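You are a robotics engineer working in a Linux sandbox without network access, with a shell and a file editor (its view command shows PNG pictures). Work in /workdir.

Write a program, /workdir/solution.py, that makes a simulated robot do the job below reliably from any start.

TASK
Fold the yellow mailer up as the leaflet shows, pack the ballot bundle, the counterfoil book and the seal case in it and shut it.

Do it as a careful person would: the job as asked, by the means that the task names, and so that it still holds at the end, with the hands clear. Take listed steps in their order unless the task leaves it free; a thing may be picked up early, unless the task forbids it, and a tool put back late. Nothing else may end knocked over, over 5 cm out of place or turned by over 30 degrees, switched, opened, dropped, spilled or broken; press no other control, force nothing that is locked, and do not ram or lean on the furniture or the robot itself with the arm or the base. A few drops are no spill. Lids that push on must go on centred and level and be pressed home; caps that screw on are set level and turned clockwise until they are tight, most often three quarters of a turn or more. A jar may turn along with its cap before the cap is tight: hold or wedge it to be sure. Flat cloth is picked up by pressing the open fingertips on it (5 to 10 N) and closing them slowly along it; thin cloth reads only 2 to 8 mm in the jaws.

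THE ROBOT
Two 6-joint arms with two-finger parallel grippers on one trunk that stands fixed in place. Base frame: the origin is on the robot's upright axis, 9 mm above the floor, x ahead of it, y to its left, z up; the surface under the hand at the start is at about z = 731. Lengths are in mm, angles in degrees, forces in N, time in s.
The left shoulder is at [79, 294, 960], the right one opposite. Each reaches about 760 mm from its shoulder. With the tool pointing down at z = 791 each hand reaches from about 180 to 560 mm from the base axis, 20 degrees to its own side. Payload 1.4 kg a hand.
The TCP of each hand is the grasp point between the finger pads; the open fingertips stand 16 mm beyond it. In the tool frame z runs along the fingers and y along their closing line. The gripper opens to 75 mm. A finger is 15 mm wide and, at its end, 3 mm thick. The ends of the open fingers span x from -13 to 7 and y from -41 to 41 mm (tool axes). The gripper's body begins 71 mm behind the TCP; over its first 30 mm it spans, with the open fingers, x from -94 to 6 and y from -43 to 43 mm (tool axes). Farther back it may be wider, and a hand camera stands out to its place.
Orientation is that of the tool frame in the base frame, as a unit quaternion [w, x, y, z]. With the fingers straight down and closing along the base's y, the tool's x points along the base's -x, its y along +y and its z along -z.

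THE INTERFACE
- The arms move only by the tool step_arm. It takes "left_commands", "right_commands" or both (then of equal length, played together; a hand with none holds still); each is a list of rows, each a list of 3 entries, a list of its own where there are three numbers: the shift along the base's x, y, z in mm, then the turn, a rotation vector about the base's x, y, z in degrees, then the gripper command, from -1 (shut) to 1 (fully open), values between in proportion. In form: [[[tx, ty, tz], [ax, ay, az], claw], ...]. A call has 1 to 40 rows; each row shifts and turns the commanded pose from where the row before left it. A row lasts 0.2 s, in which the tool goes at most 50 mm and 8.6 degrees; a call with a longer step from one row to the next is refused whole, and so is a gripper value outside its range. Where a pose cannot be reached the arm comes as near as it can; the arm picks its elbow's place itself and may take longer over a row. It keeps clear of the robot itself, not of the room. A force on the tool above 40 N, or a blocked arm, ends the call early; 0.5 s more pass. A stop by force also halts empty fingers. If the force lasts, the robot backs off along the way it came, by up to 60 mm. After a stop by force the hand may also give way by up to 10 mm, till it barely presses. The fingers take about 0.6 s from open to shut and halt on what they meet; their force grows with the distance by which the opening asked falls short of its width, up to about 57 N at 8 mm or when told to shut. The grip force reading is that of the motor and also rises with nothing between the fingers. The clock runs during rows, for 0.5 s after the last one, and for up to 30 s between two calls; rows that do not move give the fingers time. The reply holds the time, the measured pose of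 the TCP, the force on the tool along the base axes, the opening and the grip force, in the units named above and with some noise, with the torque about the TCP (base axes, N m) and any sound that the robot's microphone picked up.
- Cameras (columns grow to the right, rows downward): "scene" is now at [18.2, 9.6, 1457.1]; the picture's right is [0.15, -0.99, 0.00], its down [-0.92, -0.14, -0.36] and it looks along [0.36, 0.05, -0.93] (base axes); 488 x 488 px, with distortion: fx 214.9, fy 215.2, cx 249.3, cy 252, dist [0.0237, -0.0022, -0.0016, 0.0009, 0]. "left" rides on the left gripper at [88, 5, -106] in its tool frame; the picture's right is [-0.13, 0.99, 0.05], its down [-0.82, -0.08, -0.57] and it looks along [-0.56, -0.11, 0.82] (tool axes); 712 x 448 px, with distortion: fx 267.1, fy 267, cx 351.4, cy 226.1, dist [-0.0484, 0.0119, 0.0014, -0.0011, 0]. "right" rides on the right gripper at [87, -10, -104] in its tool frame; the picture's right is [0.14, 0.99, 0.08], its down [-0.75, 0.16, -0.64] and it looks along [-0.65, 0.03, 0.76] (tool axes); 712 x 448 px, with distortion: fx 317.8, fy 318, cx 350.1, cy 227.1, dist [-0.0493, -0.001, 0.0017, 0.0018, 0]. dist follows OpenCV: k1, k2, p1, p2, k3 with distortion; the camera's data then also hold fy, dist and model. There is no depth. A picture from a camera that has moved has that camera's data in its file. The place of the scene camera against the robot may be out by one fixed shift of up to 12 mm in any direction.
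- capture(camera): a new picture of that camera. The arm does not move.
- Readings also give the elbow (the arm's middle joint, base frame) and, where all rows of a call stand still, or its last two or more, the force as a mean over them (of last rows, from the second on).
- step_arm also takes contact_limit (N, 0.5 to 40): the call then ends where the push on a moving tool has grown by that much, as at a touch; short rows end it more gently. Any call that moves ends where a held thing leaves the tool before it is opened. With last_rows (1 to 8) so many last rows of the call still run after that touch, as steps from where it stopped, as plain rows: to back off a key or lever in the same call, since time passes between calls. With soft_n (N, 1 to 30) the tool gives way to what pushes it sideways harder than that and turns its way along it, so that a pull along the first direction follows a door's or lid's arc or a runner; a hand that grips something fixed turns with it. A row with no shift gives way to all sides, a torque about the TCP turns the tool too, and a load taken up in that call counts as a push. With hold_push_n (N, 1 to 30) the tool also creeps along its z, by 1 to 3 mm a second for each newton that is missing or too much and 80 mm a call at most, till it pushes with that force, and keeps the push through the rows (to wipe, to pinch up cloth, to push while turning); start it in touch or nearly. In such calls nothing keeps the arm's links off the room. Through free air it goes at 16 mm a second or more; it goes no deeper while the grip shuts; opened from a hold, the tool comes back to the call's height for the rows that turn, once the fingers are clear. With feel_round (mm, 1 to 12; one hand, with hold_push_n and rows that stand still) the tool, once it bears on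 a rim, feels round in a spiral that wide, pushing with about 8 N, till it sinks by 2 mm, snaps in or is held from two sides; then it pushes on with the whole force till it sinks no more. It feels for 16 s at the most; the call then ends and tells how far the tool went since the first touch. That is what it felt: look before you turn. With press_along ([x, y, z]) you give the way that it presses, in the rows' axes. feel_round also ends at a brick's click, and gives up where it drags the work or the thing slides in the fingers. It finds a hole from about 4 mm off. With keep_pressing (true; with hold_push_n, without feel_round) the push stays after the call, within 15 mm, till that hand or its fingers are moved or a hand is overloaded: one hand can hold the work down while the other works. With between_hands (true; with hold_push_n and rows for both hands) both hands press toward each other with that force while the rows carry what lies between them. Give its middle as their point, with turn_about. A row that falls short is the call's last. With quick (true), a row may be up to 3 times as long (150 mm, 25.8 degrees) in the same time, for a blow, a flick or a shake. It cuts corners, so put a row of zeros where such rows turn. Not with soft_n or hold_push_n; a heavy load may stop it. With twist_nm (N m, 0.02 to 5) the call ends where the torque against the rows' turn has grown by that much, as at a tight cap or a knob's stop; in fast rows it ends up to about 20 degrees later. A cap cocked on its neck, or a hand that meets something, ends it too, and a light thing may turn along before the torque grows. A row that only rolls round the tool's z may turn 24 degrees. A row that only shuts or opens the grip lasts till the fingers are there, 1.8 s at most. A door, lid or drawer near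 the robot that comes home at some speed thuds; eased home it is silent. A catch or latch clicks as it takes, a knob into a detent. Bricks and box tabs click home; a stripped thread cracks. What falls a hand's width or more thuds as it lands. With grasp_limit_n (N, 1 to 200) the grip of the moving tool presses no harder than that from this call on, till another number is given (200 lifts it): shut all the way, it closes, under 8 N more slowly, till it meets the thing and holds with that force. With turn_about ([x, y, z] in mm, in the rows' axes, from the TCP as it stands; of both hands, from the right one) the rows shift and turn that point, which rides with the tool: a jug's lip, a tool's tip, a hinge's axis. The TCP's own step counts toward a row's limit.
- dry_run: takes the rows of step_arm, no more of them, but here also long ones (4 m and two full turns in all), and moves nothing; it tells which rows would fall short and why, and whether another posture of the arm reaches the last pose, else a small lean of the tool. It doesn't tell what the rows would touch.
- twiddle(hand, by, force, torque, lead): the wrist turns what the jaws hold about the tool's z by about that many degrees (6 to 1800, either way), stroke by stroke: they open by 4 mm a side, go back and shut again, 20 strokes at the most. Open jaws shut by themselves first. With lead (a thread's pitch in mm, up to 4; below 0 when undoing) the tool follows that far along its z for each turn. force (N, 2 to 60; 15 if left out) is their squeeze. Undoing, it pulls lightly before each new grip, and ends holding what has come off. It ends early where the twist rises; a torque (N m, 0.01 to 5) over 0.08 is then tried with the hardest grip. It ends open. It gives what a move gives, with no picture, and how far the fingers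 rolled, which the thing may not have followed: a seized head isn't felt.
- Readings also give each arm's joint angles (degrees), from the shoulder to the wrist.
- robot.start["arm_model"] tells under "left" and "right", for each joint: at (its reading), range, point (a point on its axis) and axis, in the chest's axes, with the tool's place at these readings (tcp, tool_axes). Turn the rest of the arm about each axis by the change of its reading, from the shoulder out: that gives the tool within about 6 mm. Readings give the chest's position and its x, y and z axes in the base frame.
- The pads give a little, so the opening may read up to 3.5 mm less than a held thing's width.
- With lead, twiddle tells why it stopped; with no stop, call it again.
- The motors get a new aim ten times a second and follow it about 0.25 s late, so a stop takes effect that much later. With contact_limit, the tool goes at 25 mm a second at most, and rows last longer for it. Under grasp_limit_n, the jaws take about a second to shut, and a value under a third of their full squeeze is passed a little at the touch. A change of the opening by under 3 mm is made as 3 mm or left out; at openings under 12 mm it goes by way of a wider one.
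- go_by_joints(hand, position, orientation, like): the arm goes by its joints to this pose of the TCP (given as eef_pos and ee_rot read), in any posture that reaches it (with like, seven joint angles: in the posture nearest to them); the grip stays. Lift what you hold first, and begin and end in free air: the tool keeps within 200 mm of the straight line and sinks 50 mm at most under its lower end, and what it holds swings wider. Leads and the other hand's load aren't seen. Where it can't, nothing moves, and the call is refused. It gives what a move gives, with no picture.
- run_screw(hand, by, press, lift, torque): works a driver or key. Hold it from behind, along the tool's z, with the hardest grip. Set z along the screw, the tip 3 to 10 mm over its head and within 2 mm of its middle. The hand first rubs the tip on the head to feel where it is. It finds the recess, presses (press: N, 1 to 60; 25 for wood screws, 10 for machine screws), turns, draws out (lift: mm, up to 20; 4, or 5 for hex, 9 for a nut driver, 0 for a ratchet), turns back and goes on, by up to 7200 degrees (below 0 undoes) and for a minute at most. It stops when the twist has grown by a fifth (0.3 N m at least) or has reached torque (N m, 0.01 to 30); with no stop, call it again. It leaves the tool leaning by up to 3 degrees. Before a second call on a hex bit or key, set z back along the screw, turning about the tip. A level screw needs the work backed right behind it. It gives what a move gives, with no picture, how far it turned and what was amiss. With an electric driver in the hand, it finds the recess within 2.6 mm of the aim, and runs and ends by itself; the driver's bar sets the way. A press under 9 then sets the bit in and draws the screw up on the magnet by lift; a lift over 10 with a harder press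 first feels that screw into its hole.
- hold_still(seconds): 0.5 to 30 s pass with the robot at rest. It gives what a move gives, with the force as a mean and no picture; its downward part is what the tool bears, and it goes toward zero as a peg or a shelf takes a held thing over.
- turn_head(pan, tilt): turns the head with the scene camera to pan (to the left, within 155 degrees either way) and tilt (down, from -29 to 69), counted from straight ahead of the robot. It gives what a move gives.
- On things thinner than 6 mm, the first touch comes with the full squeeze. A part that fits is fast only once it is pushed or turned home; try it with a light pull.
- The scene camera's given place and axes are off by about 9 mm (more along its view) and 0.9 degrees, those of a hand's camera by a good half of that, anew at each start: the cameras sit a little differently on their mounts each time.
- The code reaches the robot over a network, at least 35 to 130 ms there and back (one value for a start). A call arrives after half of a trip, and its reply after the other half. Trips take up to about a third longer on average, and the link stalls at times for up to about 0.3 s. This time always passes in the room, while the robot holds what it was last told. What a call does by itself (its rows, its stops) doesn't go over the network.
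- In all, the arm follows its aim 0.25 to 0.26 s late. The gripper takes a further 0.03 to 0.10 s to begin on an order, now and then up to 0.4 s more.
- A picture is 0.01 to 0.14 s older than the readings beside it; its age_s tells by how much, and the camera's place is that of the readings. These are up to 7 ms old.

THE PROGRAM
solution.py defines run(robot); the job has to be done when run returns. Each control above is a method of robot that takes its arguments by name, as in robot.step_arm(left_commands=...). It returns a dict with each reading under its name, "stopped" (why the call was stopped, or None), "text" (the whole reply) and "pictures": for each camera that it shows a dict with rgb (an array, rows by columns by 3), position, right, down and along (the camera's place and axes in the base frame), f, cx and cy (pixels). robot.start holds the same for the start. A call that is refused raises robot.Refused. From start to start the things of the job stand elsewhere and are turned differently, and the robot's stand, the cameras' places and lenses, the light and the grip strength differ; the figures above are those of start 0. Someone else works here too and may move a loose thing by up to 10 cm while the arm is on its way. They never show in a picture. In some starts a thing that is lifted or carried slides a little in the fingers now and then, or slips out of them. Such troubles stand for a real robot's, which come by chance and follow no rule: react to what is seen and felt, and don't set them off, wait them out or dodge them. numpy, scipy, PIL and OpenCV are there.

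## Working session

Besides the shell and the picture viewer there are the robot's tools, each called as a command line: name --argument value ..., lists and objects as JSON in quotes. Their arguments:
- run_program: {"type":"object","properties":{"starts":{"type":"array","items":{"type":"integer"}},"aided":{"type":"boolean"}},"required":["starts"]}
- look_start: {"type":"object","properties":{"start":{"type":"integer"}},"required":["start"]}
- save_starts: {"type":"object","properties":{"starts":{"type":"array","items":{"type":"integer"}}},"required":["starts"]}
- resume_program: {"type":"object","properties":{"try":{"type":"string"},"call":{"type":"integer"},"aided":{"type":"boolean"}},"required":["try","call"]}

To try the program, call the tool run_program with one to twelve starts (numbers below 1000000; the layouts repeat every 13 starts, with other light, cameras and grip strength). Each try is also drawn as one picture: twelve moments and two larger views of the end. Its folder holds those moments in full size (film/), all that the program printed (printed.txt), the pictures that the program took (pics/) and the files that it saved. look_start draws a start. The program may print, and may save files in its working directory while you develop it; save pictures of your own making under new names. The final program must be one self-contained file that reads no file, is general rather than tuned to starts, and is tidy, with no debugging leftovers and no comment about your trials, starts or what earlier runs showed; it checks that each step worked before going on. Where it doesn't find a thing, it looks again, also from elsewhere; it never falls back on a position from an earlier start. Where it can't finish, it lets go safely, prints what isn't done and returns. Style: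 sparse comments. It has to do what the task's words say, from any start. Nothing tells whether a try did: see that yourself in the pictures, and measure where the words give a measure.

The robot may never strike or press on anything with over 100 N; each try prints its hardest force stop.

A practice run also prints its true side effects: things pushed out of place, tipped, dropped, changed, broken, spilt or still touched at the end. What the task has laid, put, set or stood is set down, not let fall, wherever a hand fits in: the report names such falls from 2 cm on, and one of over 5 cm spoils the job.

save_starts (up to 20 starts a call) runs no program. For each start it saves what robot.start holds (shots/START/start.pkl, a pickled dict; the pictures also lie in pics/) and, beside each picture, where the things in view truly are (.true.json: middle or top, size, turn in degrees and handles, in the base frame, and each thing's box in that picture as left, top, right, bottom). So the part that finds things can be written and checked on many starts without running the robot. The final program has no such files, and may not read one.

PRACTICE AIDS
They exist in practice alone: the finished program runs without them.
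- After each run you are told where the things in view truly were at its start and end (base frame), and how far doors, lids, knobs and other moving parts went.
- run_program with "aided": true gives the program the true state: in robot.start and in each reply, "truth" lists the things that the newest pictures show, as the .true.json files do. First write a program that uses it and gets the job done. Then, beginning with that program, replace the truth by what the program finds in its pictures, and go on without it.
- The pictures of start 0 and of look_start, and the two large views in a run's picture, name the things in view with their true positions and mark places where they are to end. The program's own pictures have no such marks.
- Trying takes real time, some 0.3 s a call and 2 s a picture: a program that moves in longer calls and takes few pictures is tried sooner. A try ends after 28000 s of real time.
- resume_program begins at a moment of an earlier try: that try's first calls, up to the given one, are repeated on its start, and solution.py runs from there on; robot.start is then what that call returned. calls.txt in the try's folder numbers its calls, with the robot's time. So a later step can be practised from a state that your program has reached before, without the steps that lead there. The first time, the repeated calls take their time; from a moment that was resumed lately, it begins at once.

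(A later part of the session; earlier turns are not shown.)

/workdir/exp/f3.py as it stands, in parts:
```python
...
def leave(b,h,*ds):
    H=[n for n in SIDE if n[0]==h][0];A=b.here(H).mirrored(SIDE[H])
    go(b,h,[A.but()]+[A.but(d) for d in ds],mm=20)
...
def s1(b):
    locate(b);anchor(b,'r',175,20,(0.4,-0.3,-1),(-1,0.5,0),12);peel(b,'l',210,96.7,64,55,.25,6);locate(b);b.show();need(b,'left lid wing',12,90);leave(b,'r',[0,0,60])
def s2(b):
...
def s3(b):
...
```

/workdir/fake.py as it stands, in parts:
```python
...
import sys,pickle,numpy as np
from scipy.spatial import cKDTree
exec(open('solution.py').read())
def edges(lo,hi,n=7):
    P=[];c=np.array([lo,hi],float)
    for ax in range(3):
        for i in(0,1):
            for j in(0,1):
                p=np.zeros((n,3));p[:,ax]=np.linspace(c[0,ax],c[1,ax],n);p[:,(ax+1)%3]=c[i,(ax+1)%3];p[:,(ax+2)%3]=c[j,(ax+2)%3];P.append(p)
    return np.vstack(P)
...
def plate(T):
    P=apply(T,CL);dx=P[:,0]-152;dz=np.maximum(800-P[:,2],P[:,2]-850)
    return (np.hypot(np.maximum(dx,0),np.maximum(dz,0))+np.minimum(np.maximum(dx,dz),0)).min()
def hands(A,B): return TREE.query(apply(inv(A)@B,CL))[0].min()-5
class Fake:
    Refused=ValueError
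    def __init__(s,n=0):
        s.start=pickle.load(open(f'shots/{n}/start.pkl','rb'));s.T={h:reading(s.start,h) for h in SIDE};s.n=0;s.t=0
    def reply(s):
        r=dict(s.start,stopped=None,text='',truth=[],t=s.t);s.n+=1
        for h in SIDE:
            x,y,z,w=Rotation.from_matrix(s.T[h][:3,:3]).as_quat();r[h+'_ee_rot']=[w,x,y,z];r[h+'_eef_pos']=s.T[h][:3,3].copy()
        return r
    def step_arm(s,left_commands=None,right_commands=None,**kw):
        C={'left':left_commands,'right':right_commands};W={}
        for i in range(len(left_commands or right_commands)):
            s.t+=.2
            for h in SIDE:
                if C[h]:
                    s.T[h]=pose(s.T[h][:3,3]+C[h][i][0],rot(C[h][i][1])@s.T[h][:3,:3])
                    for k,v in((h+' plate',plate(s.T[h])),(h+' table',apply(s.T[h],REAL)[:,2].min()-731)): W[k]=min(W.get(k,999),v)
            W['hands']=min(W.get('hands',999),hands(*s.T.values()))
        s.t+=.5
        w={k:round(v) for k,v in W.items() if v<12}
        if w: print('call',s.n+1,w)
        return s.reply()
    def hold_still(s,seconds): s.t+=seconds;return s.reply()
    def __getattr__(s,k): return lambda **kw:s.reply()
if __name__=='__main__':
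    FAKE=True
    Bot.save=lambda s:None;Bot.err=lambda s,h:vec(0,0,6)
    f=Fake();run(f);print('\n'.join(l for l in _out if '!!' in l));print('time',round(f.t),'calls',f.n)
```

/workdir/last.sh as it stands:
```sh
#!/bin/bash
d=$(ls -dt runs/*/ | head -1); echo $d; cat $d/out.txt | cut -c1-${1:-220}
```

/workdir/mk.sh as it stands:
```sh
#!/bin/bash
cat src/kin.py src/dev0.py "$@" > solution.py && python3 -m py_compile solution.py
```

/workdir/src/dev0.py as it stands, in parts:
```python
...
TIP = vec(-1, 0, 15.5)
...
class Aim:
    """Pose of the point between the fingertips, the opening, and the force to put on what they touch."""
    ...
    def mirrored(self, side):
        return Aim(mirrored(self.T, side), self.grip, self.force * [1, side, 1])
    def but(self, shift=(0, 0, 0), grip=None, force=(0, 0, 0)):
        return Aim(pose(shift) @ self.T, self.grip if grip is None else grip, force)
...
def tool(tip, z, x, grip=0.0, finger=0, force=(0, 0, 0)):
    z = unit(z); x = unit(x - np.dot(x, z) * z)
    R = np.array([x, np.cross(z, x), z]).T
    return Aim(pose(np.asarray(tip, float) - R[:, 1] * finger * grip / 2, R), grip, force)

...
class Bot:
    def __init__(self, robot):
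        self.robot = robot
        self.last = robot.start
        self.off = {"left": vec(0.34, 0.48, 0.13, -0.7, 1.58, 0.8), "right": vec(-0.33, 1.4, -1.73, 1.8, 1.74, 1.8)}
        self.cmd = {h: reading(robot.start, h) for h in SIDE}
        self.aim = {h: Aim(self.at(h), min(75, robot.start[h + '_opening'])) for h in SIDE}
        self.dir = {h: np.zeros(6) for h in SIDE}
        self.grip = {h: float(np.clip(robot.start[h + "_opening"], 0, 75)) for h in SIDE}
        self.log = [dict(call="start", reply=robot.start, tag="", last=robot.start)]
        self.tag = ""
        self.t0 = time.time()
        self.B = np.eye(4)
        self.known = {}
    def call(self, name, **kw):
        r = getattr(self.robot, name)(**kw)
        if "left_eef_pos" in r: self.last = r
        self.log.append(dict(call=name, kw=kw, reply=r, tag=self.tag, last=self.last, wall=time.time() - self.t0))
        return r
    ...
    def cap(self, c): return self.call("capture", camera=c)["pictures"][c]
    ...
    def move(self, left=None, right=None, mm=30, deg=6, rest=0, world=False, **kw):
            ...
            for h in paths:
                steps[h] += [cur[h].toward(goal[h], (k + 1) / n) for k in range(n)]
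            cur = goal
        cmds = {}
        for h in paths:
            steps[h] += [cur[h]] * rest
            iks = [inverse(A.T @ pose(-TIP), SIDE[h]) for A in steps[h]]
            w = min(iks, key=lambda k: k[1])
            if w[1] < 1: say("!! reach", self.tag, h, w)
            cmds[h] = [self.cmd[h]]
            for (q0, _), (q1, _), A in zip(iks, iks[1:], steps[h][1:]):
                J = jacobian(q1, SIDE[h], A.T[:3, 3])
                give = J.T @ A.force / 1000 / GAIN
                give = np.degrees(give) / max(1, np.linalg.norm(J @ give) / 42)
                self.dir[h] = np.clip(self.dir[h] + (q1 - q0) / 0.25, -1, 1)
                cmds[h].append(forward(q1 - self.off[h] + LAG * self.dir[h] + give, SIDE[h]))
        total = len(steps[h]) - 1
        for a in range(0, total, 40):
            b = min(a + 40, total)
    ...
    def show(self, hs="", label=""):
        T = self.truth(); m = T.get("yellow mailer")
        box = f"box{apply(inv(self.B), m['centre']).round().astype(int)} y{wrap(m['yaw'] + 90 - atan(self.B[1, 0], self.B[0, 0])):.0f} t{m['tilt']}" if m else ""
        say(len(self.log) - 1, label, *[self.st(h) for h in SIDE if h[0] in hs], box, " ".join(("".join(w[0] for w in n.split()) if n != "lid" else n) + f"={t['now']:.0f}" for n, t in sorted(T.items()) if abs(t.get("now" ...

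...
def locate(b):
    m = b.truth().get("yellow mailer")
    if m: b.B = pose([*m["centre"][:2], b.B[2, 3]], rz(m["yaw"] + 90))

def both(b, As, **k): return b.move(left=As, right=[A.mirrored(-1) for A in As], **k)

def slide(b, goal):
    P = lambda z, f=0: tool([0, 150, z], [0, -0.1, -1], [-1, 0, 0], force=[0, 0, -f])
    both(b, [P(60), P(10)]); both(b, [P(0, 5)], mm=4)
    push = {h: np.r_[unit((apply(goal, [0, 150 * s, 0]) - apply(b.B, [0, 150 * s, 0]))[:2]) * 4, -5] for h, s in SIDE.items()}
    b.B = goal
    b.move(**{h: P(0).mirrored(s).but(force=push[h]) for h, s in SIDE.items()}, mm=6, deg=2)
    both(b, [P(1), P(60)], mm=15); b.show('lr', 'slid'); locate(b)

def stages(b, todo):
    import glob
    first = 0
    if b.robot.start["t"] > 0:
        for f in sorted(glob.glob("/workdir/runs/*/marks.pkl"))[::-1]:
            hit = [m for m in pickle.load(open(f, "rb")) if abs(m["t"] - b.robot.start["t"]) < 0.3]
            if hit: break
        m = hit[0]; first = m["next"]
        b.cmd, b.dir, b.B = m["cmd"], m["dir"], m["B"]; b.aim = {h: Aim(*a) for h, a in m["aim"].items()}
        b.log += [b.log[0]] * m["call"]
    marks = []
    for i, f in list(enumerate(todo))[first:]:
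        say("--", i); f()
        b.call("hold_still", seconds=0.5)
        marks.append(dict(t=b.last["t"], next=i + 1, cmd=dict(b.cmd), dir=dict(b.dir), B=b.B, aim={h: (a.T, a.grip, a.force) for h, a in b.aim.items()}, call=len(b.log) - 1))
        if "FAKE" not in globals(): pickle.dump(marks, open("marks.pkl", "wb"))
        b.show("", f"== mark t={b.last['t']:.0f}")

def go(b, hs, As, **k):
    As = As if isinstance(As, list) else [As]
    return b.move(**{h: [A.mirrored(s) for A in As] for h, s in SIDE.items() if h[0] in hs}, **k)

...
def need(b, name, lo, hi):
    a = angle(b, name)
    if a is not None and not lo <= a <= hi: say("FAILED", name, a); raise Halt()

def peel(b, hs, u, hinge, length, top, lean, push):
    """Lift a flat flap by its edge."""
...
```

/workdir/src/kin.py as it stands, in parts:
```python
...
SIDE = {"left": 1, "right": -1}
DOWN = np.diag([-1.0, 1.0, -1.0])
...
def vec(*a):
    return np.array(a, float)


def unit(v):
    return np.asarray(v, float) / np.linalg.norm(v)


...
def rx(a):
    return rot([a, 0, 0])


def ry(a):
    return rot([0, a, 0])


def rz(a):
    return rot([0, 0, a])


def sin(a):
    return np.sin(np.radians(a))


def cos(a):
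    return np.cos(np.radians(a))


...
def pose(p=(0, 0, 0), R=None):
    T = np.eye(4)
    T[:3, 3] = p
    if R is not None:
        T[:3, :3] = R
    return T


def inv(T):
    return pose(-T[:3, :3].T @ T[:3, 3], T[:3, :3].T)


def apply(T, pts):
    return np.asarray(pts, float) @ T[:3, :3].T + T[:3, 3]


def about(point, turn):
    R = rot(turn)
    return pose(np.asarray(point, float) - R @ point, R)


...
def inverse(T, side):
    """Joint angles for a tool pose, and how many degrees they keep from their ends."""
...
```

View /workdir/tmp/a.png

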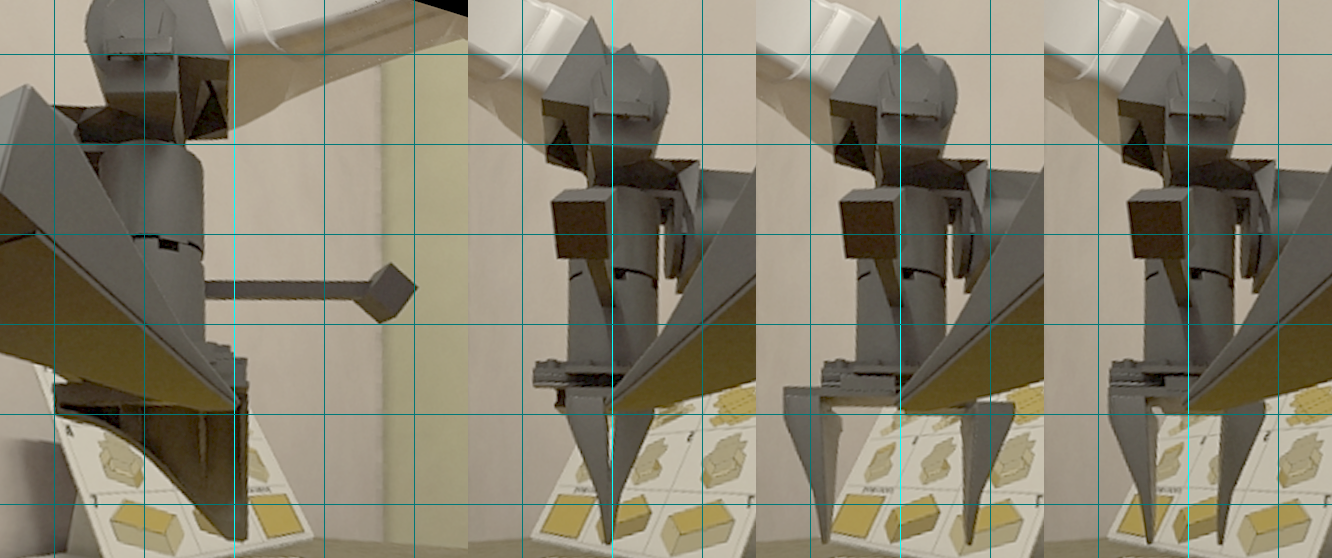

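```bash
cd /workdir && cat > src/card.py <<'E'


def blank():
    """The mailer's panels: parent, point and axis of the crease, and outline when flat.

    The box frame lies in the middle of the bottom, with x toward the lid and y to the left."""
    def whole(half):
        return half + [(u, -v) for u, v in half[::-1]]

    panels = {"bottom": (None, None, None, whole([(-66.5, 108.3), (66.5, 108.3)]))}
    for name, parent, u, half in (
            ("front", "bottom", -66.5, [(-128.6, 3), (-132, 8), (-139.1, 10.5), (-139.1, 105), (-66.5, 105)]),
            ("back", "bottom", 66.5, [(66.5, 105), (139.3, 105)]),
            ("lid", "back", 139.3, [(139.3, 96.7), (268.7, 96.7)]),
            ("tuck", "lid", 268.7, [(268.7, 92.5), (318, 92), (330, 85), (335.4, 73)])):
        panels[name] = (parent, vec(u, 0, 0), vec(0, -np.sign(u), 0), whole(half))
    ear = [(69.5, 105), (71, 167), (121.3, 167), (134.7, 142), (137.2, 105)]
    for hand, side in SIDE.items():
        for name, parent, outline in (
                ("front ear", "front", [(-u, v) for u, v in ear[::-1]]),
                ("back ear", "back", ear),
                ("outer", "bottom", [(-67.9, 108.3), (-67.9, 181.3), (67.9, 181.3), (67.9, 108.3)]),
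                ("top", hand + " outer", [(-65, 181.3), (-63.8, 188.2), (63.8, 188.2), (65, 181.3)]),
                ("inner", hand + " top", [(-63.8, 188.2), (-60.8, 258.7), (60.8, 258.7), (63.8, 188.2)]),
                ("wing", "lid", [(142, 96.7), (145.2, 113), (154.8, 128), (167.5, 140.5), (181.3, 151),
                                 (196.5, 160.7), (239.7, 160.7), (262.3, 96.7)])):
            panels[f"{hand} {name}"] = (parent, vec(0, side * outline[0][1], 0), vec(side, 0, 0),
                                        [(u, side * v) for u, v in outline[::side]])
    return {k: (p, at, axis, np.c_[outline, np.zeros(len(outline))]) for k, (p, at, axis, outline) in panels.items()}


PANELS = blank()


def folded(frame, angles):
    """Where each panel is, as the move that takes it there from the flat blank."""
    places = {"bottom": frame}
    for name, (parent, at, axis, _) in PANELS.items():
        if parent:
            places[name] = places[parent] @ about(at, axis * angles[name])
    return places
E
sed -i 's#src/kin.py src/dev0.py#src/kin.py src/card.py src/dev0.py#' mk.sh
cat > tmp/clear.py <<'E'
def hand_cloud(grip):
    parts={}
    F=[]
    for z in np.arange(16,-63,-4.):
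        x0=np.interp(-z,[-16,25,42,52],[-7,-45,-70,-98]);t=np.interp(-z,[-16,50],[3,25]);i=np.interp(-z,[-16,50],[0,4])
        for s in(1,-1):
            for x in np.linspace(x0,5,max(2,int((5-x0)/5))): F+=[(x,s*(grip/2+i),z),(x,s*(grip/2+t),z)]
            for y in np.linspace(i,t,5): F+=[(x0,s*(grip/2+y),z),(5,s*(grip/2+y),z)]
    F=np.array(F);parts['tip']=F[F[:,2]>0];parts['finger']=F[F[:,2]<=0]
    def box(lo,hi):
        g=np.stack(np.meshgrid(*[np.linspace(a,b,max(2,int((b-a)/5))) for a,b in zip(lo,hi)]),-1).reshape(-1,3)
        return g[(np.isclose(g,lo)|np.isclose(g,hi)).any(1)]
    parts['plate']=box([-96,-43,-80],[6,43,-62])
    parts['motor']=np.array([(-44+30*cos(a),30*sin(a),z) for a in range(0,360,15) for z in range(-200,-80,8)])
    parts['cam']=np.vstack([box([78,-22,-135],[112,22,-100]),box([-14,-10,-122],[80,10,-112])])
    return parts
_hc={}
def panel_dist(P,poly):
    a=poly[:,:2];d=np.roll(a,-1,0)-a;w=P[:,None,:2]-a
    t=np.clip((w*d).sum(-1)/(d*d).sum(-1),0,1);e=np.linalg.norm(w-t[...,None]*d,axis=-1).min(1)
    cross=((a[:,1]>P[:,None,1])!=((a+d)[:,1]>P[:,None,1]))&(w[...,0]<d[:,0]*w[...,1]/np.where(d[:,1]==0,1,d[:,1]))
    return np.hypot(np.where(cross.sum(1)%2==1,0,e),P[:,2])-1.5
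def clearance(T,grip,angles,skip=(),under=12):
    g=int(round(grip/5)*5)
    if g not in _hc: _hc[g]=hand_cloud(g)
    out={}
    for n,F in folded(np.eye(4),angles).items():
        if n in skip: continue
        M=inv(F)@T@pose(-TIP)
        for k,C in _hc[g].items():
            P=apply(M,C);P=P[abs(P[:,2])<under+2]
            if len(P):
                d=panel_dist(P,PANELS[n][3]).min()
                if d<under: out[k+'/'+n]=d
    return out
E
python3 - <<'E'
s=open('src/dev0.py').read()
s=s.replace("        self.known = {}\n","        self.fold = {k: 0.0 for k in PANELS}\n        self.busy = ()\n")
s=s.replace("            cmds[h] = [self.cmd[h]]\n","            if 'FAKE' in globals(): FAKE(self, h, steps[h])\n            cmds[h] = [self.cmd[h]]\n")
s=s.replace('b.cmd, b.dir, b.B = m["cmd"]','b.fold = m.get("fold", b.fold); b.cmd, b.dir, b.B = m["cmd"]').replace("next=i + 1,","next=i + 1, fold=dict(b.fold),")
open('src/dev0.py','w').write(s)
s=open('fake.py').read()
s=s.replace("    FAKE=True\n","""    exec(open('tmp/clear.py').read())
    FROM=int(sys.argv[1]) if len(sys.argv)>1 else 0
    def FAKE(b,h,steps):
        if len(b.log)<FROM: return
        W={}
        for A in steps[1:]:
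            for k,d in clearance(inv(b.B)@A.T,A.grip,b.fold,b.busy,10).items():
                flat=abs(folded(np.eye(4),b.fold)[k.split('/')[1]][2,2])>.999
                if not(flat and k.startswith(('tip','finger'))): W[k]=min(W.get(k,99),round(d))
        if W: print('call',len(b.log),h,W)
""").replace("if w: print(","if w and s.n>=FROM: print(")
open('fake.py','w').write(s)
E
sed -i 's/say("!! reach", self.tag, h, w)/say("!! reach", len(self.log), h, w[0], int(w[1]))/' src/dev0.py
cat > exp/f4.py <<'E'
def aimed(p,el,az,f=(0,0,0),x=(-1,0,0),grip=0,finger=0):
    return tool(p,[cos(el)*sin(az),-cos(el)*cos(az),-sin(el)],x,grip,finger,f)
HOME=aimed([-20,250,130],60,20)
def s4(b):
    b.fold.update({'back':84,'front':21,'left wing':23,'left back ear':-8,'right back ear':-8})
    go(b,'l',[aimed([115,130,100],20,25),aimed([110,200,100],30,30),HOME]);go(b,'r',HOME);locate(b)
    P = lambda z, f=0: tool([-15, 170, z], [0.2, -0.3, -1], [-1, 0, 0], force=[0, 0, -f])
    goal=pose([392,0,b.B[2,3]],rz(2))
    both(b, [P(60), P(10)]); both(b, [P(0, 6)], mm=4)
    push = {h: np.r_[unit((apply(goal, [0, 150 * s, 0]) - apply(b.B, [0, 150 * s, 0]))[:2]) * 4.5, -6] for h, s in SIDE.items()}
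    b.B = goal
    b.move(**{h: P(0).mirrored(s).but(force=push[h]) for h, s in SIDE.items()}, mm=6, deg=2)
    both(b, [P(1), P(60),HOME], mm=15); b.show('', 'slid'); locate(b)
def hold(b,h,u,v):
    H=lambda z,f=0:tool([u,v,z],(0.2,-0.35,-1),(-0.3,1,0),force=[0,0,-f])
    go(b,h,[H(110).but([-30,100,0]),H(100).but([-15,0,0]),H(10)]);go(b,h,H(1,20),mm=5)
def unhold(b,h):
    leave(b,h,[-15,0,100],[-30,100,110]);go(b,h,HOME)
def s5(b):
    hold(b,'r',20,30);locate(b)
    def F(w,el,az,f,v=85,r=58,lag=4):
        er,n=vec(-cos(w),0,sin(w)),vec(sin(w),0,cos(w))
        return aimed(vec(-66.5,v,0)+r*er-lag*n,el,az,f*n if w<125 else [f*.3,0,-f])
    b.busy=('front','left front ear','right front ear')
    go(b,'l',[F(6,33,0,0,190).but([0,0,30]),F(6,33,0,0,185)]);go(b,'l',[F(6,33,0,0,100)],mm=8);b.show('l')
    go(b,'l',[F(25,27,0,2,95),F(45,22,5,4)],mm=8);b.show('l')
    go(b,'l',[F(70,25,15,5),F(95,30,30,5),F(120,45,45,5,70)],mm=8);b.show('l')
    for w,f in((140,8),(150,14),(158,20)): go(b,'l',[F(w,58,55,f,60)],mm=8);b.show('l',w)
    b.call('hold_still',seconds=1.5);b.show('l')
    go(b,'l',[F(135,58,55,0,60),F(110,50,45,0,70),F(85,45,40,0),F(65,45,30,0)],mm=12)
    b.fold.update({'front':85,'left front ear':-10,'right front ear':-10});b.busy=()
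    go(b,'l',[aimed([-100,130,100],50,20),HOME]);b.show();need(b,'front wall',70,100)
def ear(b,h,end):
    n={'l':'left','r':'right'}[h]+(' back ear' if end>0 else ' front ear')
    def E(e,f=0,r=45,z=32):
        d,m=vec(-end*sin(e),cos(e),0),vec(-end*cos(e),-sin(e),0)
        az=np.interp(e,[0,60,160],[15,20,55]) if end>0 else np.interp(e,[0,60,160],[25,20,3])
        return aimed(vec(end*69,105,z)+r*d-6*m,np.interp(e,[0,90],[30,35]),az,f*m)
    go(b,h,[E(-25,r=95,z=60),E(-25,r=85),E(-25)]);b.busy=(n,)
    go(b,h,[E(e,1.5) for e in(0,20,40,60,90)],mm=8);b.show(h)
    go(b,h,[E(e,2.5) for e in(110,130,145,160)],mm=8,rest=5);b.show(h)
    go(b,h,[E(e) for e in(140,110,80)],mm=12);b.fold[n]=95;b.busy=()
    go(b,h,[E(80).but([0,60,30]),HOME]);b.show();need(b,n,75,120)
def ears(b,h,o,held=False):
    if not held: hold(b,o,0,20);locate(b)
    ear(b,h,1);ear(b,h,-1)
def side(b,h):
    N={'l':'left','r':'right'}[h];b.busy=[N+k for k in(' outer',' top',' inner')]
    peel(b,h,-5,118,141,42,.1,4.5);locate(b);b.show()
def roll(b,h):
    N={'l':'left','r':'right'}[h];b.busy=[N+k for k in(' outer',' top',' inner')]
    def R(v,z,tilt,lean,f=(0,0),grip=0): return tool([-12,v,z],[sin(lean),-sin(tilt)*cos(lean),-cos(tilt)*cos(lean)],[-1,0,0],grip,-1,[0,*f])
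    go(b,h,[R(285,40,57,10),R(280,3,57,10)]);go(b,h,[R(232,3,57,10)],mm=8);b.show(h)
    A=lambda a:R(108.3+124*cos(a)+3*sin(a),124*sin(a),np.interp(a,[0,25,70,100],[57,85,85,70]),np.interp(a,[0,60],[10,28]),vec(-sin(a),cos(a))*1.5)
    go(b,h,[A(a) for a in(10,25,40,55,70,85,95)],mm=10);b.show(h)
    C=lambda a,g=0:R(105-50*sin(a)+3*cos(a),76+50*cos(a)+3*sin(a),np.interp(a,[20,100],[65,0]),28,vec(-cos(a),-sin(a))*3.5+vec(-sin(a),cos(a))*1.5,g)
    go(b,h,[C(a) for a in(30,50,70)],mm=8);b.show(h)
    go(b,h,[C(90),C(100)],mm=8);b.show(h);b.cap('left');b.cap('right')
    def D(a,f=3):
        v=101-50*sin(a);return R(v,76+50*cos(a)+2*sin(a),0,28,(0,-f),max(111-v,0))
    go(b,h,[C(100,20),C(100,40),D(102)],mm=8);b.show(h)
    for As in((115,130),(145,160),(170,180)): go(b,h,[D(a) for a in As],mm=4);b.show(h,b.last[N+'_opening'])
    go(b,h,[D(180).but(grip=0)],rest=5);b.show(h,b.last[N+'_opening'])
    go(b,h,[D(180).but(grip=40)],rest=3);b.show(h);b.cap('left');b.cap('right')
    b.fold.update({k:90 for k in b.busy});b.busy=()
    go(b,h,[D(180).but([-30,0,80],40),HOME]);b.show()
def main(b):
    b.B=pose([376.4,-17.4,732.7],rz(-7.6))
    stages(b,[lambda:(slide(b,pose([345,0,732.7],rz(2))),b.cap('scene')),lambda:s1(b),lambda:s2(b),lambda:s3(b),lambda:s4(b),lambda:s5(b),
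      lambda:ears(b,'l','r',True),lambda:side(b,'l'),lambda:roll(b,'l')])
E
./mk.sh exp/f3.py exp/f4.py; python3 fake.py 50
```

```text
call 50 left {'plate/left wing': 9}
call 52 left {'plate/left wing': -1}
call 53 left {'plate/left wing': 6}
call 54 left {'tip/left front ear': 7, 'plate/left wing': 10}
call 54 right {'tip/right front ear': 7}
call 55 left {'plate/left wing': -1}
call 57 right {'plate/lid': 9}
call 58 right {'plate/lid': 8}
call 59 {'left plate': -5}
call 60 left {'plate/left inner': 7, 'plate/left top': 7, 'plate/left outer': 9}
call 60 {'left plate': -2, 'left table': 11}
call 61 left {'plate/left top': 10, 'plate/left inner': 10}
call 61 {'left plate': 2}
call 62 {'hands': 10}
call 63 {'hands': -1}
call 64 {'hands': -3}
call 65 {'hands': 0}
call 67 {'left plate': -10, 'hands': -3}
call 68 left {'tip/left front ear': 9, 'finger/left front ear': 9}
call 68 {'left plate': 6}
call 70 left {'tip/left back ear': 6, 'finger/left back ear': -1}
call 71 left {'plate/left wing': 5}
call 72 left {'plate/left wing': -1, 'finger/left wing': -1, 'cam/left front ear': 2, 'cam/front': 4}
call 72 {'hands': 6}
call 73 left {'cam/left front ear': 5, 'finger/left wing': -1, 'plate/left wing': -1}
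call 75 left {'tip/left front ear': 1, 'finger/left front ear': -1}
call 75 {'left plate': -25}
call 76 {'left plate': -3}
call 77 left {'plate/left wing': 0, 'finger/left wing': 2, 'finger/left back ear': 7}
call 77 {'hands': 0}
call 78 left {'finger/left back ear': 7, 'finger/left wing': 2, 'plate/left wing': 0}
call 78 {'hands': 3}
call 91 {'hands': 0}
call 92 {'hands': 0}
call 95 left {'tip/left front ear': 3}
call 95 {'hands': -4}
call 96 left {'tip/left front ear': 8, 'finger/left front ear': 9}
call 96 {'hands': 2}
call 97 left {'tip/left front ear': 8, 'finger/left front ear': 8}
call 97 {'hands': 2}
call 98 left {'tip/left front ear': -1, 'finger/left front ear': -1, 'finger/left back ear': 7, 'tip/left back ear': 10}
call 98 {'hands': -2}
call 99 left {'tip/left front ear': -1, 'finger/left front ear': -1, 'tip/left back ear': 10, 'finger/left back ear': 7}
call 99 {'hands': -1}
call 100 left {'tip/left front ear': 2, 'finger/left front ear': 3, 'finger/left back ear': 9}
call 100 {'hands': -1}
call 103 {'hands': 4}
!! reach 90 left [  -6.8   50.1  151.  -100.1   23.7   77.5] -12
time 209 calls 104
```

```bash
cd /workdir && cat >> src/dev0.py <<'E'

def aim(tip, tilt=0, lean=0, spin=0, grip=0.0, finger=0, force=(0, 0, 0)):
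    R = rx(-tilt) @ ry(-lean) @ rz(spin) @ DOWN
    return Aim(pose(np.asarray(tip, float) - R[:, 1] * finger * grip / 2, R), grip, force)
E
cat > tmp/opt.py <<'E'
import sys,pickle,itertools
for f in('kin','card','dev0'): exec(open(f'src/{f}.py').read())
_s=open('fake.py').read();exec(_s[_s.index('def edges'):_s.index('class Fake')].replace('def edges','from scipy.spatial import cKDTree\ndef edges'))
exec(open('tmp/clear.py').read())
def state(**k):
    a={n:0. for n in PANELS}
    for n,v in k.items():
        n=n.replace('_',' ')
        for m in([n] if n in a else['left '+n,'right '+n]): a[m]=v
    return a
def margins(A,angles,B,other=None,touch=(),floor=-99):
    T=B@A.T@pose(-TIP);m={'ik':inverse(T,1)[1]*1.5}
    if m['ik']<floor: return m
    m['trunk']=plate(T)+3
    if other is not None: m['hands']=hands(T,B@other.T@pose(-TIP))+3
    g=int(round(A.grip/5)*5)
    if g not in _hc: _hc[g]={k:v[::2] for k,v in hand_cloud(g).items()}
    m['table']=min(apply(A.T@pose(-TIP),C)[:,2].min()+(np.inf if k=='tip' else 12 if k=='finger' else 0) for k,C in _hc[g].items())
    if min(m.values())<floor: return m
    flat=[n for n,F in folded(np.eye(4),angles).items() if F[2,2]>.9999 and abs(F[2,3])<1]
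    for k,d in clearance(A.T,A.grip,angles,flat,20).items():
        p,n=k.split('/')
        if p!='tip': m[k]=d*2.5+3 if p=='finger' and n in touch else d+(3 if p=='finger' else 0)
    return m
def best(keys,B,other=None,tilts=range(-20,91,10),leans=range(-20,61,10),spins=range(-120,106,15),cap=20,w=.04,pref=None):
    G=np.array(list(itertools.product(tilts,leans,spins)));Q=Rotation.from_matrix([aim([0,0,0],*g).T[:3,:3] for g in G]).as_quat()
    D=2*np.degrees(np.arccos(np.clip(abs(Q@Q.T),0,1)));D=w*D+np.maximum(D-45,0)*.3
    cost=None;back=[];MM=[]
    for k in keys:
        M=[margins(aim(k['p'],*g,k.get('grip',0),k.get('finger',0)),k['a'],B,other,k.get('touch',()),0) for g in G];MM.append(M)
        c=np.array([sum(max(cap-v,0)**2/20 for v in m.values())+(100 if min(m.values())<0 else 0) for m in M])+(pref(G) if pref else 0)
        if cost is None: cost=c
        else: t=cost[:,None]+D;back.append(t.argmin(0));cost=t.min(0)+c
    i=[cost.argmin()]
    for bk in back[::-1]: i.insert(0,bk[i[0]])
    for k,j,M in zip(keys,i,MM): print(k.get('n',''),np.round(k['p']),G[j],{a:round(v) for a,v in M[j].items() if v<cap})
    return [G[j] for j in i]
E
cat > tmp/o1.py <<'E'
exec(open('tmp/opt.py').read())
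B=pose([385,0,735])
for p,g in(([10,65,1],(25,15,-60)),([10,65,1],(25,20,-30)),([0,60,1],(20,25,0)),([0,60,1],(15,25,-30)),([0,55,1],(20,15,-75))):
    print(p,g,[{k:round(v) for k,v in margins(aim(p,*g),a,B).items() if v<20} for a in(state(back=86,front=150),state(back=86,front=86),state(back=86,front=86,front_ear=95,back_ear=95,wing=23))])
O=aim([10,65,1],25,20,-40).mirrored(-1)
K=[]
for w,v in((6,100),(25,95),(45,90),(70,90),(95,85),(120,80),(150,80)):
    K.append(dict(n=w,p=vec(-66.5,v,0)+58*vec(-cos(w),0,sin(w))-4*vec(sin(w),0,cos(w)),a=state(back=86,front=max(w,70 if w<10 else 0),left_wing=23),touch=('front','left front ear')))
best(K,B,O)
O=aim([0,60,1],20,25,-20).mirrored(-1)
for end,n in((1,'left back ear'),(-1,'left front ear')):
    K=[]
    for e in(-25,10,50,90,125,160):
        d,m=vec(-end*sin(e),cos(e),0),vec(-end*cos(e),-sin(e),0)
        a=state(back=86,front=86,left_wing=23,left_front_ear=95,left_back_ear=-8);a[n]=max(e,-10)
        K.append(dict(n=e,p=vec(end*69,105,32)+45*d-6*m,a=a,touch=(n,)))
    best(K,B,O)
E
time python3 tmp/o1.py
```

```text
[10, 65, 1] (25, 15, -60) [{'finger/front': 3, 'finger/lid': 15, 'plate/lid': 1, 'finger/left front ear': 17}, {'plate/front': 18, 'finger/lid': 15, 'plate/lid': 1, 'cam/left front ear': 4}, {'plate/front': 18, 'finger/lid': 15, 'plate/lid': 1, 'finger/left front ear': 3, 'plate/left front ear': 5, 'finger/left back ear': 15, 'plate/left back ear': 7}]
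[10, 65, 1] (25, 20, -30) [{'finger/front': 2, 'finger/back': 16, 'finger/lid': 2, 'plate/lid': -1, 'finger/left front ear': 18, 'finger/left wing': 14, 'plate/left wing': -1}, {'finger/back': 16, 'finger/lid': 2, 'plate/lid': -1, 'cam/left front ear': 11, 'finger/left wing': 14, 'plate/left wing': -1}, {'finger/back': 16, 'finger/lid': 2, 'plate/lid': -1, 'finger/left front ear': 2, 'plate/left front ear': 1, 'finger/left back ear': 14, 'plate/left back ear': 11, 'finger/left wing': 14, 'plate/left wing': -1}]
[0, 60, 1] (20, 25, 0) [{'finger/front': 2, 'finger/lid': 15, 'plate/lid': 19, 'finger/left wing': 15, 'plate/left wing': 18}, {'finger/lid': 15, 'plate/lid': 19, 'finger/left wing': 15, 'plate/left wing': 18}, {'finger/lid': 15, 'plate/lid': 19, 'finger/left front ear': 14, 'plate/left front ear': -1, 'finger/left back ear': 2, 'plate/left back ear': 18, 'finger/left wing': 5, 'plate/left wing': 4}]
[0, 60, 1] (15, 25, -30) [{'finger/front': 3, 'finger/lid': 16, 'plate/lid': 12}, {'plate/front': 9, 'finger/lid': 16, 'plate/lid': 12}, {'plate/front': 9, 'finger/lid': 16, 'plate/lid': 12, 'finger/left front ear': 20, 'plate/left front ear': 2, 'plate/left back ear': 20}]
[0, 55, 1] (20, 15, -75) [{'finger/front': 2}, {'plate/front': 6, 'cam/left front ear': 8}, {'plate/front': 6, 'finger/left front ear': 16, 'plate/left front ear': 14, 'plate/left back ear': 11}]
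6 [-125.  100.    2.] [ 10  10 -90] {'plate/front': 17, 'plate/left front ear': 18}
25 [-121.   95.   21.] [ 10   0 -90] {}
45 [-110.   90.   38.] [ 10   0 -90] {'finger/front': 13}
70 [-90.  90.  53.] [ 20  40 -90] {'trunk': 19, 'finger/front': 19}
95 [-65.  85.  58.] [ 20  40 -90] {}
120 [-41.  80.  52.] [ 20  40 -90] {}
150 [-18.  80.  32.] [ 20  40 -90] {}
-25 [ 93. 143.  32.] [ 50 -10 -60] {}
10 [ 67. 150.  32.] [ 50 -10 -60] {'finger/left back ear': 18}
50 [ 38. 139.  32.] [ 60   0 -30] {}
90 [ 24. 111.  32.] [ 70  10 -15] {'table': 19}
125 [29. 84. 32.] [60 30 15] {'finger/left front ear': 17, 'plate/left wing': 15}
160 [48. 65. 32.] [50 40 45] {'table': 11, 'cam/front': 19, 'finger/back': 17, 'finger/left front ear': 10, 'plate/left front ear': 9, 'plate/left wing': 13}
-25 [-93. 143.  32.] [40 10 90] {}
10 [-67. 150.  32.] [40 10 90] {'finger/left front ear': 19}
50 [-38. 139.  32.] [40 10 90] {}
90 [-24. 111.  32.] [ 40 -10  75] {}
125 [-29.  84.  32.] [ 40 -10  75] {}
160 [-48.  65.  32.] [ 40 -10  75] {}
real	0m45.494s
user	0m45.747s
sys	0m0.216s
```

```bash
cd /workdir && cat > exp/f4.py <<'E'
HOME=aim([-30,250,130],30,15)
def along(x,*rows):
    rows=np.array(rows,float);return [np.interp(x,rows[:,0],c) for c in rows.T[1:]]
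def s4(b):
    b.fold.update({'back':84,'front':21,'left wing':23,'left back ear':-8,'right back ear':-8})
    go(b,'l',[aim([120,130,100],70,20),aim([110,200,100],60,25),HOME]);go(b,'r',HOME);locate(b)
    P = lambda z, f=0: aim([-15, 170, z], 20,15, force=[0, 0, -f])
    goal=pose([392,0,b.B[2,3]],rz(2))
    both(b, [P(60), P(10)]); both(b, [P(0, 6)], mm=4)
    push = {h: np.r_[unit((apply(goal, [0, 150 * s, 0]) - apply(b.B, [0, 150 * s, 0]))[:2]) * 4.5, -6] for h, s in SIDE.items()}
    b.B = goal
    b.move(**{h: P(0).mirrored(s).but(force=push[h]) for h, s in SIDE.items()}, mm=6, deg=2)
    both(b, [P(1), P(60),HOME], mm=15); b.show('', 'slid'); locate(b)
def hold(b,h,u=0,v=42,o=(14,25,0)):
    H=lambda z,f=0:aim([u,v,z],*o,force=[0,0,-f])
    go(b,h,[H(115).but([-30,100,0]),H(105).but([-20,0,0]),H(10)]);go(b,h,H(1,20),mm=5)
def unhold(b,h):
    leave(b,h,[-20,0,105],[-30,100,115]);go(b,h,HOME)
def s5(b):
    hold(b,'r',25,65,(22,8,-80));locate(b)
    def F(w,f=0):
        er,n=vec(-cos(w),0,sin(w)),vec(sin(w),0,cos(w))
        r,lag,tilt,lean,up=along(w,(20,69,13,8,10,50),(50,63,9,10,15,25),(80,58,2,15,30,0),(120,58,2,20,40,-45),(150,58,2,20,35,-75))
        return aim(vec(-66.5,85,0)+r*er-lag*n,tilt,lean,-90,35,-1,f*vec(cos(up),0,sin(up)))
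    b.busy=('front','left front ear','right front ear')
    go(b,'l',[F(20).but([-18,0,80]),F(20).but([-18,0,0])]);go(b,'l',[F(20)],mm=8);b.show('l')
    go(b,'l',[F(35,3),F(50,5)],mm=8);b.show('l')
    go(b,'l',[F(70,5),F(95,5),F(120,5)],mm=8);b.show('l')
    for w,f in((140,8),(150,14),(158,20)): go(b,'l',[F(w,f)],mm=8);b.show('l',w)
    b.call('hold_still',seconds=1.5);b.show('l')
    go(b,'l',[F(w) for w in(135,110,85,65)],mm=12)
    b.fold.update({'front':85,'left front ear':-10,'right front ear':-10});b.busy=()
    go(b,'l',[F(65).but([-10,0,60]),HOME]);b.show();need(b,'front wall',70,100)
    leave(b,'r',[-20,0,80]);H=lambda z,f=0:aim([0,42,z],14,25,force=[0,0,-f])
    go(b,'r',[H(80),H(10)]);go(b,'r',H(1,20),mm=5);locate(b)
def ear(b,h,end):
    n={'l':'left','r':'right'}[h]+(' back ear' if end>0 else ' front ear')
    def E(e,f=0,r=45,z=32):
        d,m=vec(-end*sin(e),cos(e),0),vec(-end*cos(e),-sin(e),0)
        o=along(e,(0,50,0,-45),(50,60,5,-25),(90,62,15,-5),(125,58,30,15),(160,52,40,35)) if end>0 else along(e,(50,40,10,80),(100,40,-8,75))
        return aim(vec(end*69,105,z)+r*d-6*m,*o,force=f*m)
    go(b,h,[E(-20,r=110,z=80),E(-28,r=85),E(-32)]);b.busy=(n,)
    go(b,h,[E(e,1.5) for e in(0,20,40,60,90)],mm=8);b.show(h)
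    go(b,h,[E(e,2.5) for e in(110,130,145,160)],mm=8,rest=5);b.show(h)
    go(b,h,[E(e) for e in(140,110,80)],mm=12);b.fold[n]=95;b.busy=()
    go(b,h,[E(80).but([0,70,30]),HOME]);b.show();need(b,n,75,120)
def side(b,h):
    N={'l':'left','r':'right'}[h];b.busy=[N+k for k in(' outer',' top',' inner')]
    peel(b,h,-5,118,141,42,.2,4.5);locate(b);b.show()
def roll(b,h):
    N={'l':'left','r':'right'}[h];b.busy=[N+k for k in(' outer',' top',' inner')]
    R=lambda v,z,tilt,lean,f=(0,0),grip=0:aim([-8,v,z],tilt,lean,0,grip,-1,[0,*f])
    go(b,h,[R(285,40,57,10),R(280,3,57,10)]);go(b,h,[R(232,3,57,10)],mm=8);b.show(h)
    A=lambda a:R(108.3+124*cos(a)+3*sin(a),124*sin(a),*along(a,(0,57,10),(25,75,15),(70,75,28),(100,65,28)),vec(-sin(a),cos(a))*1.5)
    go(b,h,[A(a) for a in(10,25,40,55,70,85,95)],mm=10);b.show(h)
    def C(a):
        v,z,tilt,g=along(a,(20,91,124,62,0),(50,68,112,52,0),(75,55,93,40,15),(90,52,79,32,65),(110,55,60,25,62),(135,65,41,15,48),(160,82,28,6,29),(180,99,24,0,11))
        return R(v,z,tilt,27,vec(-cos(a),-sin(a))*3.5*(a<100)+vec(0,-3)*(a>=100),g)
    go(b,h,[C(a) for a in(30,50,75)],mm=8);b.show(h)
    go(b,h,[C(90)],mm=8);b.show(h);b.cap('left');b.cap('right')
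    for As in((110,),(122,135),(148,160),(170,180)): go(b,h,[C(a) for a in As],mm=4);b.show(h,b.last[N+'_opening'])
    go(b,h,[C(180).but(grip=0)],rest=5);b.show(h,b.last[N+'_opening'])
    go(b,h,[C(180).but(grip=40)],rest=3);b.show(h);b.cap('left');b.cap('right')
    b.fold.update({k:90 for k in b.busy});b.busy=()
    go(b,h,[C(180).but([-30,0,80],40),HOME]);b.show()
def main(b):
    b.B=pose([376.4,-17.4,732.7],rz(-7.6))
    stages(b,[lambda:(slide(b,pose([345,0,732.7],rz(2))),b.cap('scene')),lambda:s1(b),lambda:s2(b),lambda:s3(b),lambda:s4(b),lambda:s5(b),
      lambda:(ear(b,'l',1),ear(b,'l',-1)),lambda:side(b,'l'),lambda:roll(b,'l')])
E
./mk.sh exp/f3.py exp/f4.py; python3 fake.py 50
```

```text
call 52 left {'plate/left wing': 6}
call 54 left {'tip/left front ear': 7}
call 54 right {'tip/right front ear': 6}
call 55 left {'plate/left wing': 7}
call 57 right {'plate/lid': 5}
call 58 right {'plate/lid': 4}
call 59 {'left plate': 9}
call 60 {'hands': 11}
call 69 right {'plate/lid': 4}
call 73 left {'finger/left back ear': 2}
call 78 left {'tip/left front ear': 9, 'finger/left front ear': 5}
call 80 left {'finger/front': 10}
call 94 left {'finger/left wing': 8}
call 95 left {'finger/left wing': 7, 'tip/left front ear': -1, 'finger/left front ear': 0}
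call 98 left {'tip/left front ear': 5, 'finger/left wing': 7}
call 99 left {'tip/left front ear': 8, 'finger/left wing': 7}
call 100 left {'tip/left front ear': 9, 'finger/left wing': 7}
call 101 left {'tip/left front ear': -1, 'finger/left wing': 9, 'finger/left front ear': 0, 'tip/left back ear': 5, 'finger/left back ear': 2}
call 102 left {'tip/left front ear': -1, 'finger/left front ear': -1, 'tip/left back ear': 5, 'finger/left back ear': 2}
call 103 left {'tip/left front ear': 4, 'finger/left front ear': 5, 'tip/left back ear': 7, 'finger/left back ear': 6, 'finger/left wing': 7}

time 227 calls 107
```

resume_program --try "034_start0" --call 49 --aided true

```text
start 0: the program ran to its end; ended at 154 s after 22 calls; force stops 0; side effects: returns is still touched; picture: runs/037_start0/film.png
truly, at the start (base frame, mm): yellow mailer middle [376.0, -17.0, 733.0], turned -98.0 degrees; ballot bundle middle [529.0, 334.0, 739.0], turned 98.0 degrees; yellow mailer inside top [380.0, -18.0, 734.0], turned -98.0 degrees; counterfoil book middle [549.0, -268.0, 739.0], turned 46.0 degrees; seal case middle [283.0, 393.0, 739.0], turned 85.0 degrees; yellow mailer left inner wall middle [406.0, 205.0, 733.0], turned to 0.0 degrees (shut 90.0, open 0.0); yellow mailer left wall top middle [401.0, 166.0, 733.0], turned to 0.0 degrees (shut 90.0, open 0.0); yellow mailer left front ear middle [294.0, 130.0, 733.0], turned to -0.0 degrees (shut 90.0, open 0.0); yellow mailer left outer wall middle [396.0, 126.0, 733.0], turned to 0.0 degrees (shut 90.0, open 0.0); yellow mailer left back ear middle [495.0, 103.0, 733.0], turned to 0.0 degrees (shut 90.0, open 0.0); yellow mailer front wall middle [275.0, -4.0, 733.0], turned to 0.0 degrees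 (shut 90.0, open 0.0); yellow mailer right inner wall middle [347.0, -240.0, 733.0], turned to 0.0 degrees (shut 90.0, open 0.0); yellow mailer right wall top middle [352.0, -201.0, 733.0], turned to 0.0 degrees (shut 90.0, open 0.0); yellow mailer back wall middle [479.0, -31.0, 733.0], turned to 0.0 degrees (shut 90.0, open 0.0); yellow mailer left lid wing middle [596.0, 79.0, 733.0], turned to 0.0 degrees (shut 90.0, open 0.0); yellow mailer right outer wall middle [357.0, -161.0, 733.0], turned to -0.0 degrees (shut 90.0, open 0.0)
truly, at the end (base frame, mm): yellow mailer middle [414.0, 8.0, 733.0], turned -99.0 degrees; ballot bundle middle [529.0, 334.0, 739.0], turned 98.0 degrees; yellow mailer inside top [418.0, 7.0, 734.0], turned -99.0 degrees; counterfoil book middle [549.0, -268.0, 739.0], turned 46.0 degrees; seal case middle [283.0, 393.0, 739.0], turned 85.0 degrees; yellow mailer right outer wall middle [391.0, -135.0, 733.0], turned to 0.0 degrees (shut 90.0, open 0.0); yellow mailer right back ear middle [471.0, -138.0, 766.0], turned to -8.4 degrees (shut 90.0, open 0.0); yellow mailer back wall middle [488.0, -4.0, 769.0], turned to 76.8 degrees (shut 90.0, open 0.0); yellow mailer right wall top middle [385.0, -175.0, 733.0], turned to 0.3 degrees (shut 90.0, open 0.0); yellow mailer right front ear middle [296.0, -110.0, 748.0], turned to 0.2 degrees (shut 90.0, open 0.0); yellow mailer front wall middle [316.0, 24.0, 748.0], turned to 24.7 degrees (shut 90.0, open 0.0); yellow mailer right inner wall middle [379.0, -214.0, 733.0], turned to 0.3 degrees (shut 90.0, open 0.0); yellow mailer right lid wing middle [490.0, -131.0, 868.0], turned to 1.3 degrees (shut 90.0, open 0.0); yellow mailer lid middle [511.0, -8.0, 867.0], turned to 0.5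 degrees (shut 90.0, open 0.0); yellow mailer left inner wall middle [450.0, 229.0, 733.0], turned to -0.0 degrees (shut 90.0, open 0.0); yellow mailer left front ear middle [338.0, 157.0, 748.0], turned to 0.0 degrees (shut 90.0, open 0.0)
truly, parts that move: yellow mailer left inner wall turns from 90 (shut) to 0 (open) degrees: 0 at the start, 0 to 0 on the way, -0 at the end; yellow mailer left wall top turns from 90 (shut) to 0 (open) degrees: 0 at the start, 0 to 0.2 on the way, 0.2 at the end; yellow mailer left front ear turns from 90 (shut) to 0 (open) degrees: -0 at the start, -0 to -0 on the way, 0 at the end; yellow mailer left outer wall turns from 90 (shut) to 0 (open) degrees: 0 at the start, 0 to 0 on the way, -0 at the end; yellow mailer left back ear turns from 90 (shut) to 0 (open) degrees: 0 at the start, -22.3 to 0 on the way, -8.4 at the end; yellow mailer front wall turns from 90 (shut) to 0 (open) degrees: 0 at the start, 0 to 49.8 on the way, 24.7 at the end; yellow mailer right inner wall turns from 90 (shut) to 0 (open) degrees: 0 at the start, 0 to 0.3 on the way, 0.3 at the end; yellow mailer right wall top turns from 90 (shut) to 0 (open) degrees: 0 at the start, -0.3 to 0.3 on the way, 0.3 at the end
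```

```bash
cd /workdir && ./last.sh
```

```text
runs/037_start0/
-- 4
55 slid box[7 4 0] y-4 t0 lbe=-8 llw=23 rbe=-8 rlw=1
56 == mark t=122 box[0 0 0] y0 t0 lbe=-8 llw=23 rbe=-8 rlw=1
-- 5
60  l[-118.4   84.4   13.3] e[ 0.1 -1.  -1.1] F[-1  1 -1] box[0 0 0] y0 t0 bw=77 fw=20 lid=1 rbe=-8 rlw=1
61  l[-81.4  87.2  54.8] e[15.6  1.4  7.8] F[-2  1 -2] box[8 2 0] y-4 t0 bw=77 fw=50 rbe=-8 rlw=1
62  l[-24.1  94.4  57.8] e[ 1.7  5.6 -4. ] F[ 0 -1  1] box[15  5  0] y-7 t0 bw=77 fw=28 lbe=-8 rbe=-8 rlw=1
63 140 l[-23.  100.7  29.9] e[-13.7  12.2 -18.8] F[-2  2  0] box[15  5  0] y-7 t0 bw=77 fw=28 lbe=-8 rbe=-8
64 150 l[-27.3 104.5  15.3] e[-24.3  16.  -24.9] F[-2  1  1] box[15  5  0] y-7 t0 bw=77 fw=26 lbe=-8 rbe=-8
65 158 l[-20.4 101.7  11.3] e[-21.3  13.3 -21.7] F[-1  0  3] box[15  5  0] y-7 t0 bw=77 fw=25 lbe=-8 rbe=-8
66  l[-20.4 101.7  11.3] e[-21.3  13.3 -21.7] F[-1  0  4] box[15  5  0] y-7 t0 bw=77 fw=25 lbe=-8 rbe=-8
68  box[15  5  0] y-7 t0 bw=77 fw=25 rbe=-8 rlw=1
FAILED front wall 24.7
71 HALT l[-30.3 249.7 127.4] e[-0.3 -0.3 -2.6] F[-2 -1  0] r[ 23.8 -67.2   2. ] e[-1.2 -2.2  1. ] F[-1 -1 14] box[15  5  0] y-7 t0 bw=77 fw=25 rbe=-8 rlw=1
wall 46
```

```bash
cd /workdir && python3 - <<'E'
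s=open('exp/f4.py').read()
s=s.replace("go(b,h,H(1,20),mm=5)","go(b,h,H(1,32),mm=5)").replace("hold(b,'r',25,65,(22,8,-80))","hold(b,'r',25,55,(20,4,-85))")
s=s.replace("(20,69,13,8,10,50),(50,63,9,10,15,25),(80,58,2,15,30,0)","(20,67,13,12,17,50),(50,60,9,14,22,25),(80,56,2,17,30,0)").replace("vec(-66.5,85,0)","vec(-66.5,80,0)")
s=s.replace("[F(35,3),F(50,5)]","[F(35,3),F(50,4)]").replace("go(b,'l',[F(70,5),F(95,5),F(120,5)],mm=8);b.show('l')","for w in(70,95,120): go(b,'l',[F(w,4)],mm=8);b.show('l',w)")
open('exp/f4.py','w').write(s)
E
./mk.sh exp/f3.py exp/f4.py; python3 fake.py 57 | head -8
```

```text
call 57 right {'plate/lid': 7}
call 58 right {'plate/lid': 6}
call 59 {'left plate': 3}
call 71 right {'plate/lid': 6}
call 72 right {'plate/lid': 8}
call 75 left {'finger/left back ear': 2}
call 80 left {'tip/left front ear': 9, 'finger/left front ear': 5}
call 82 left {'finger/front': 10}
```

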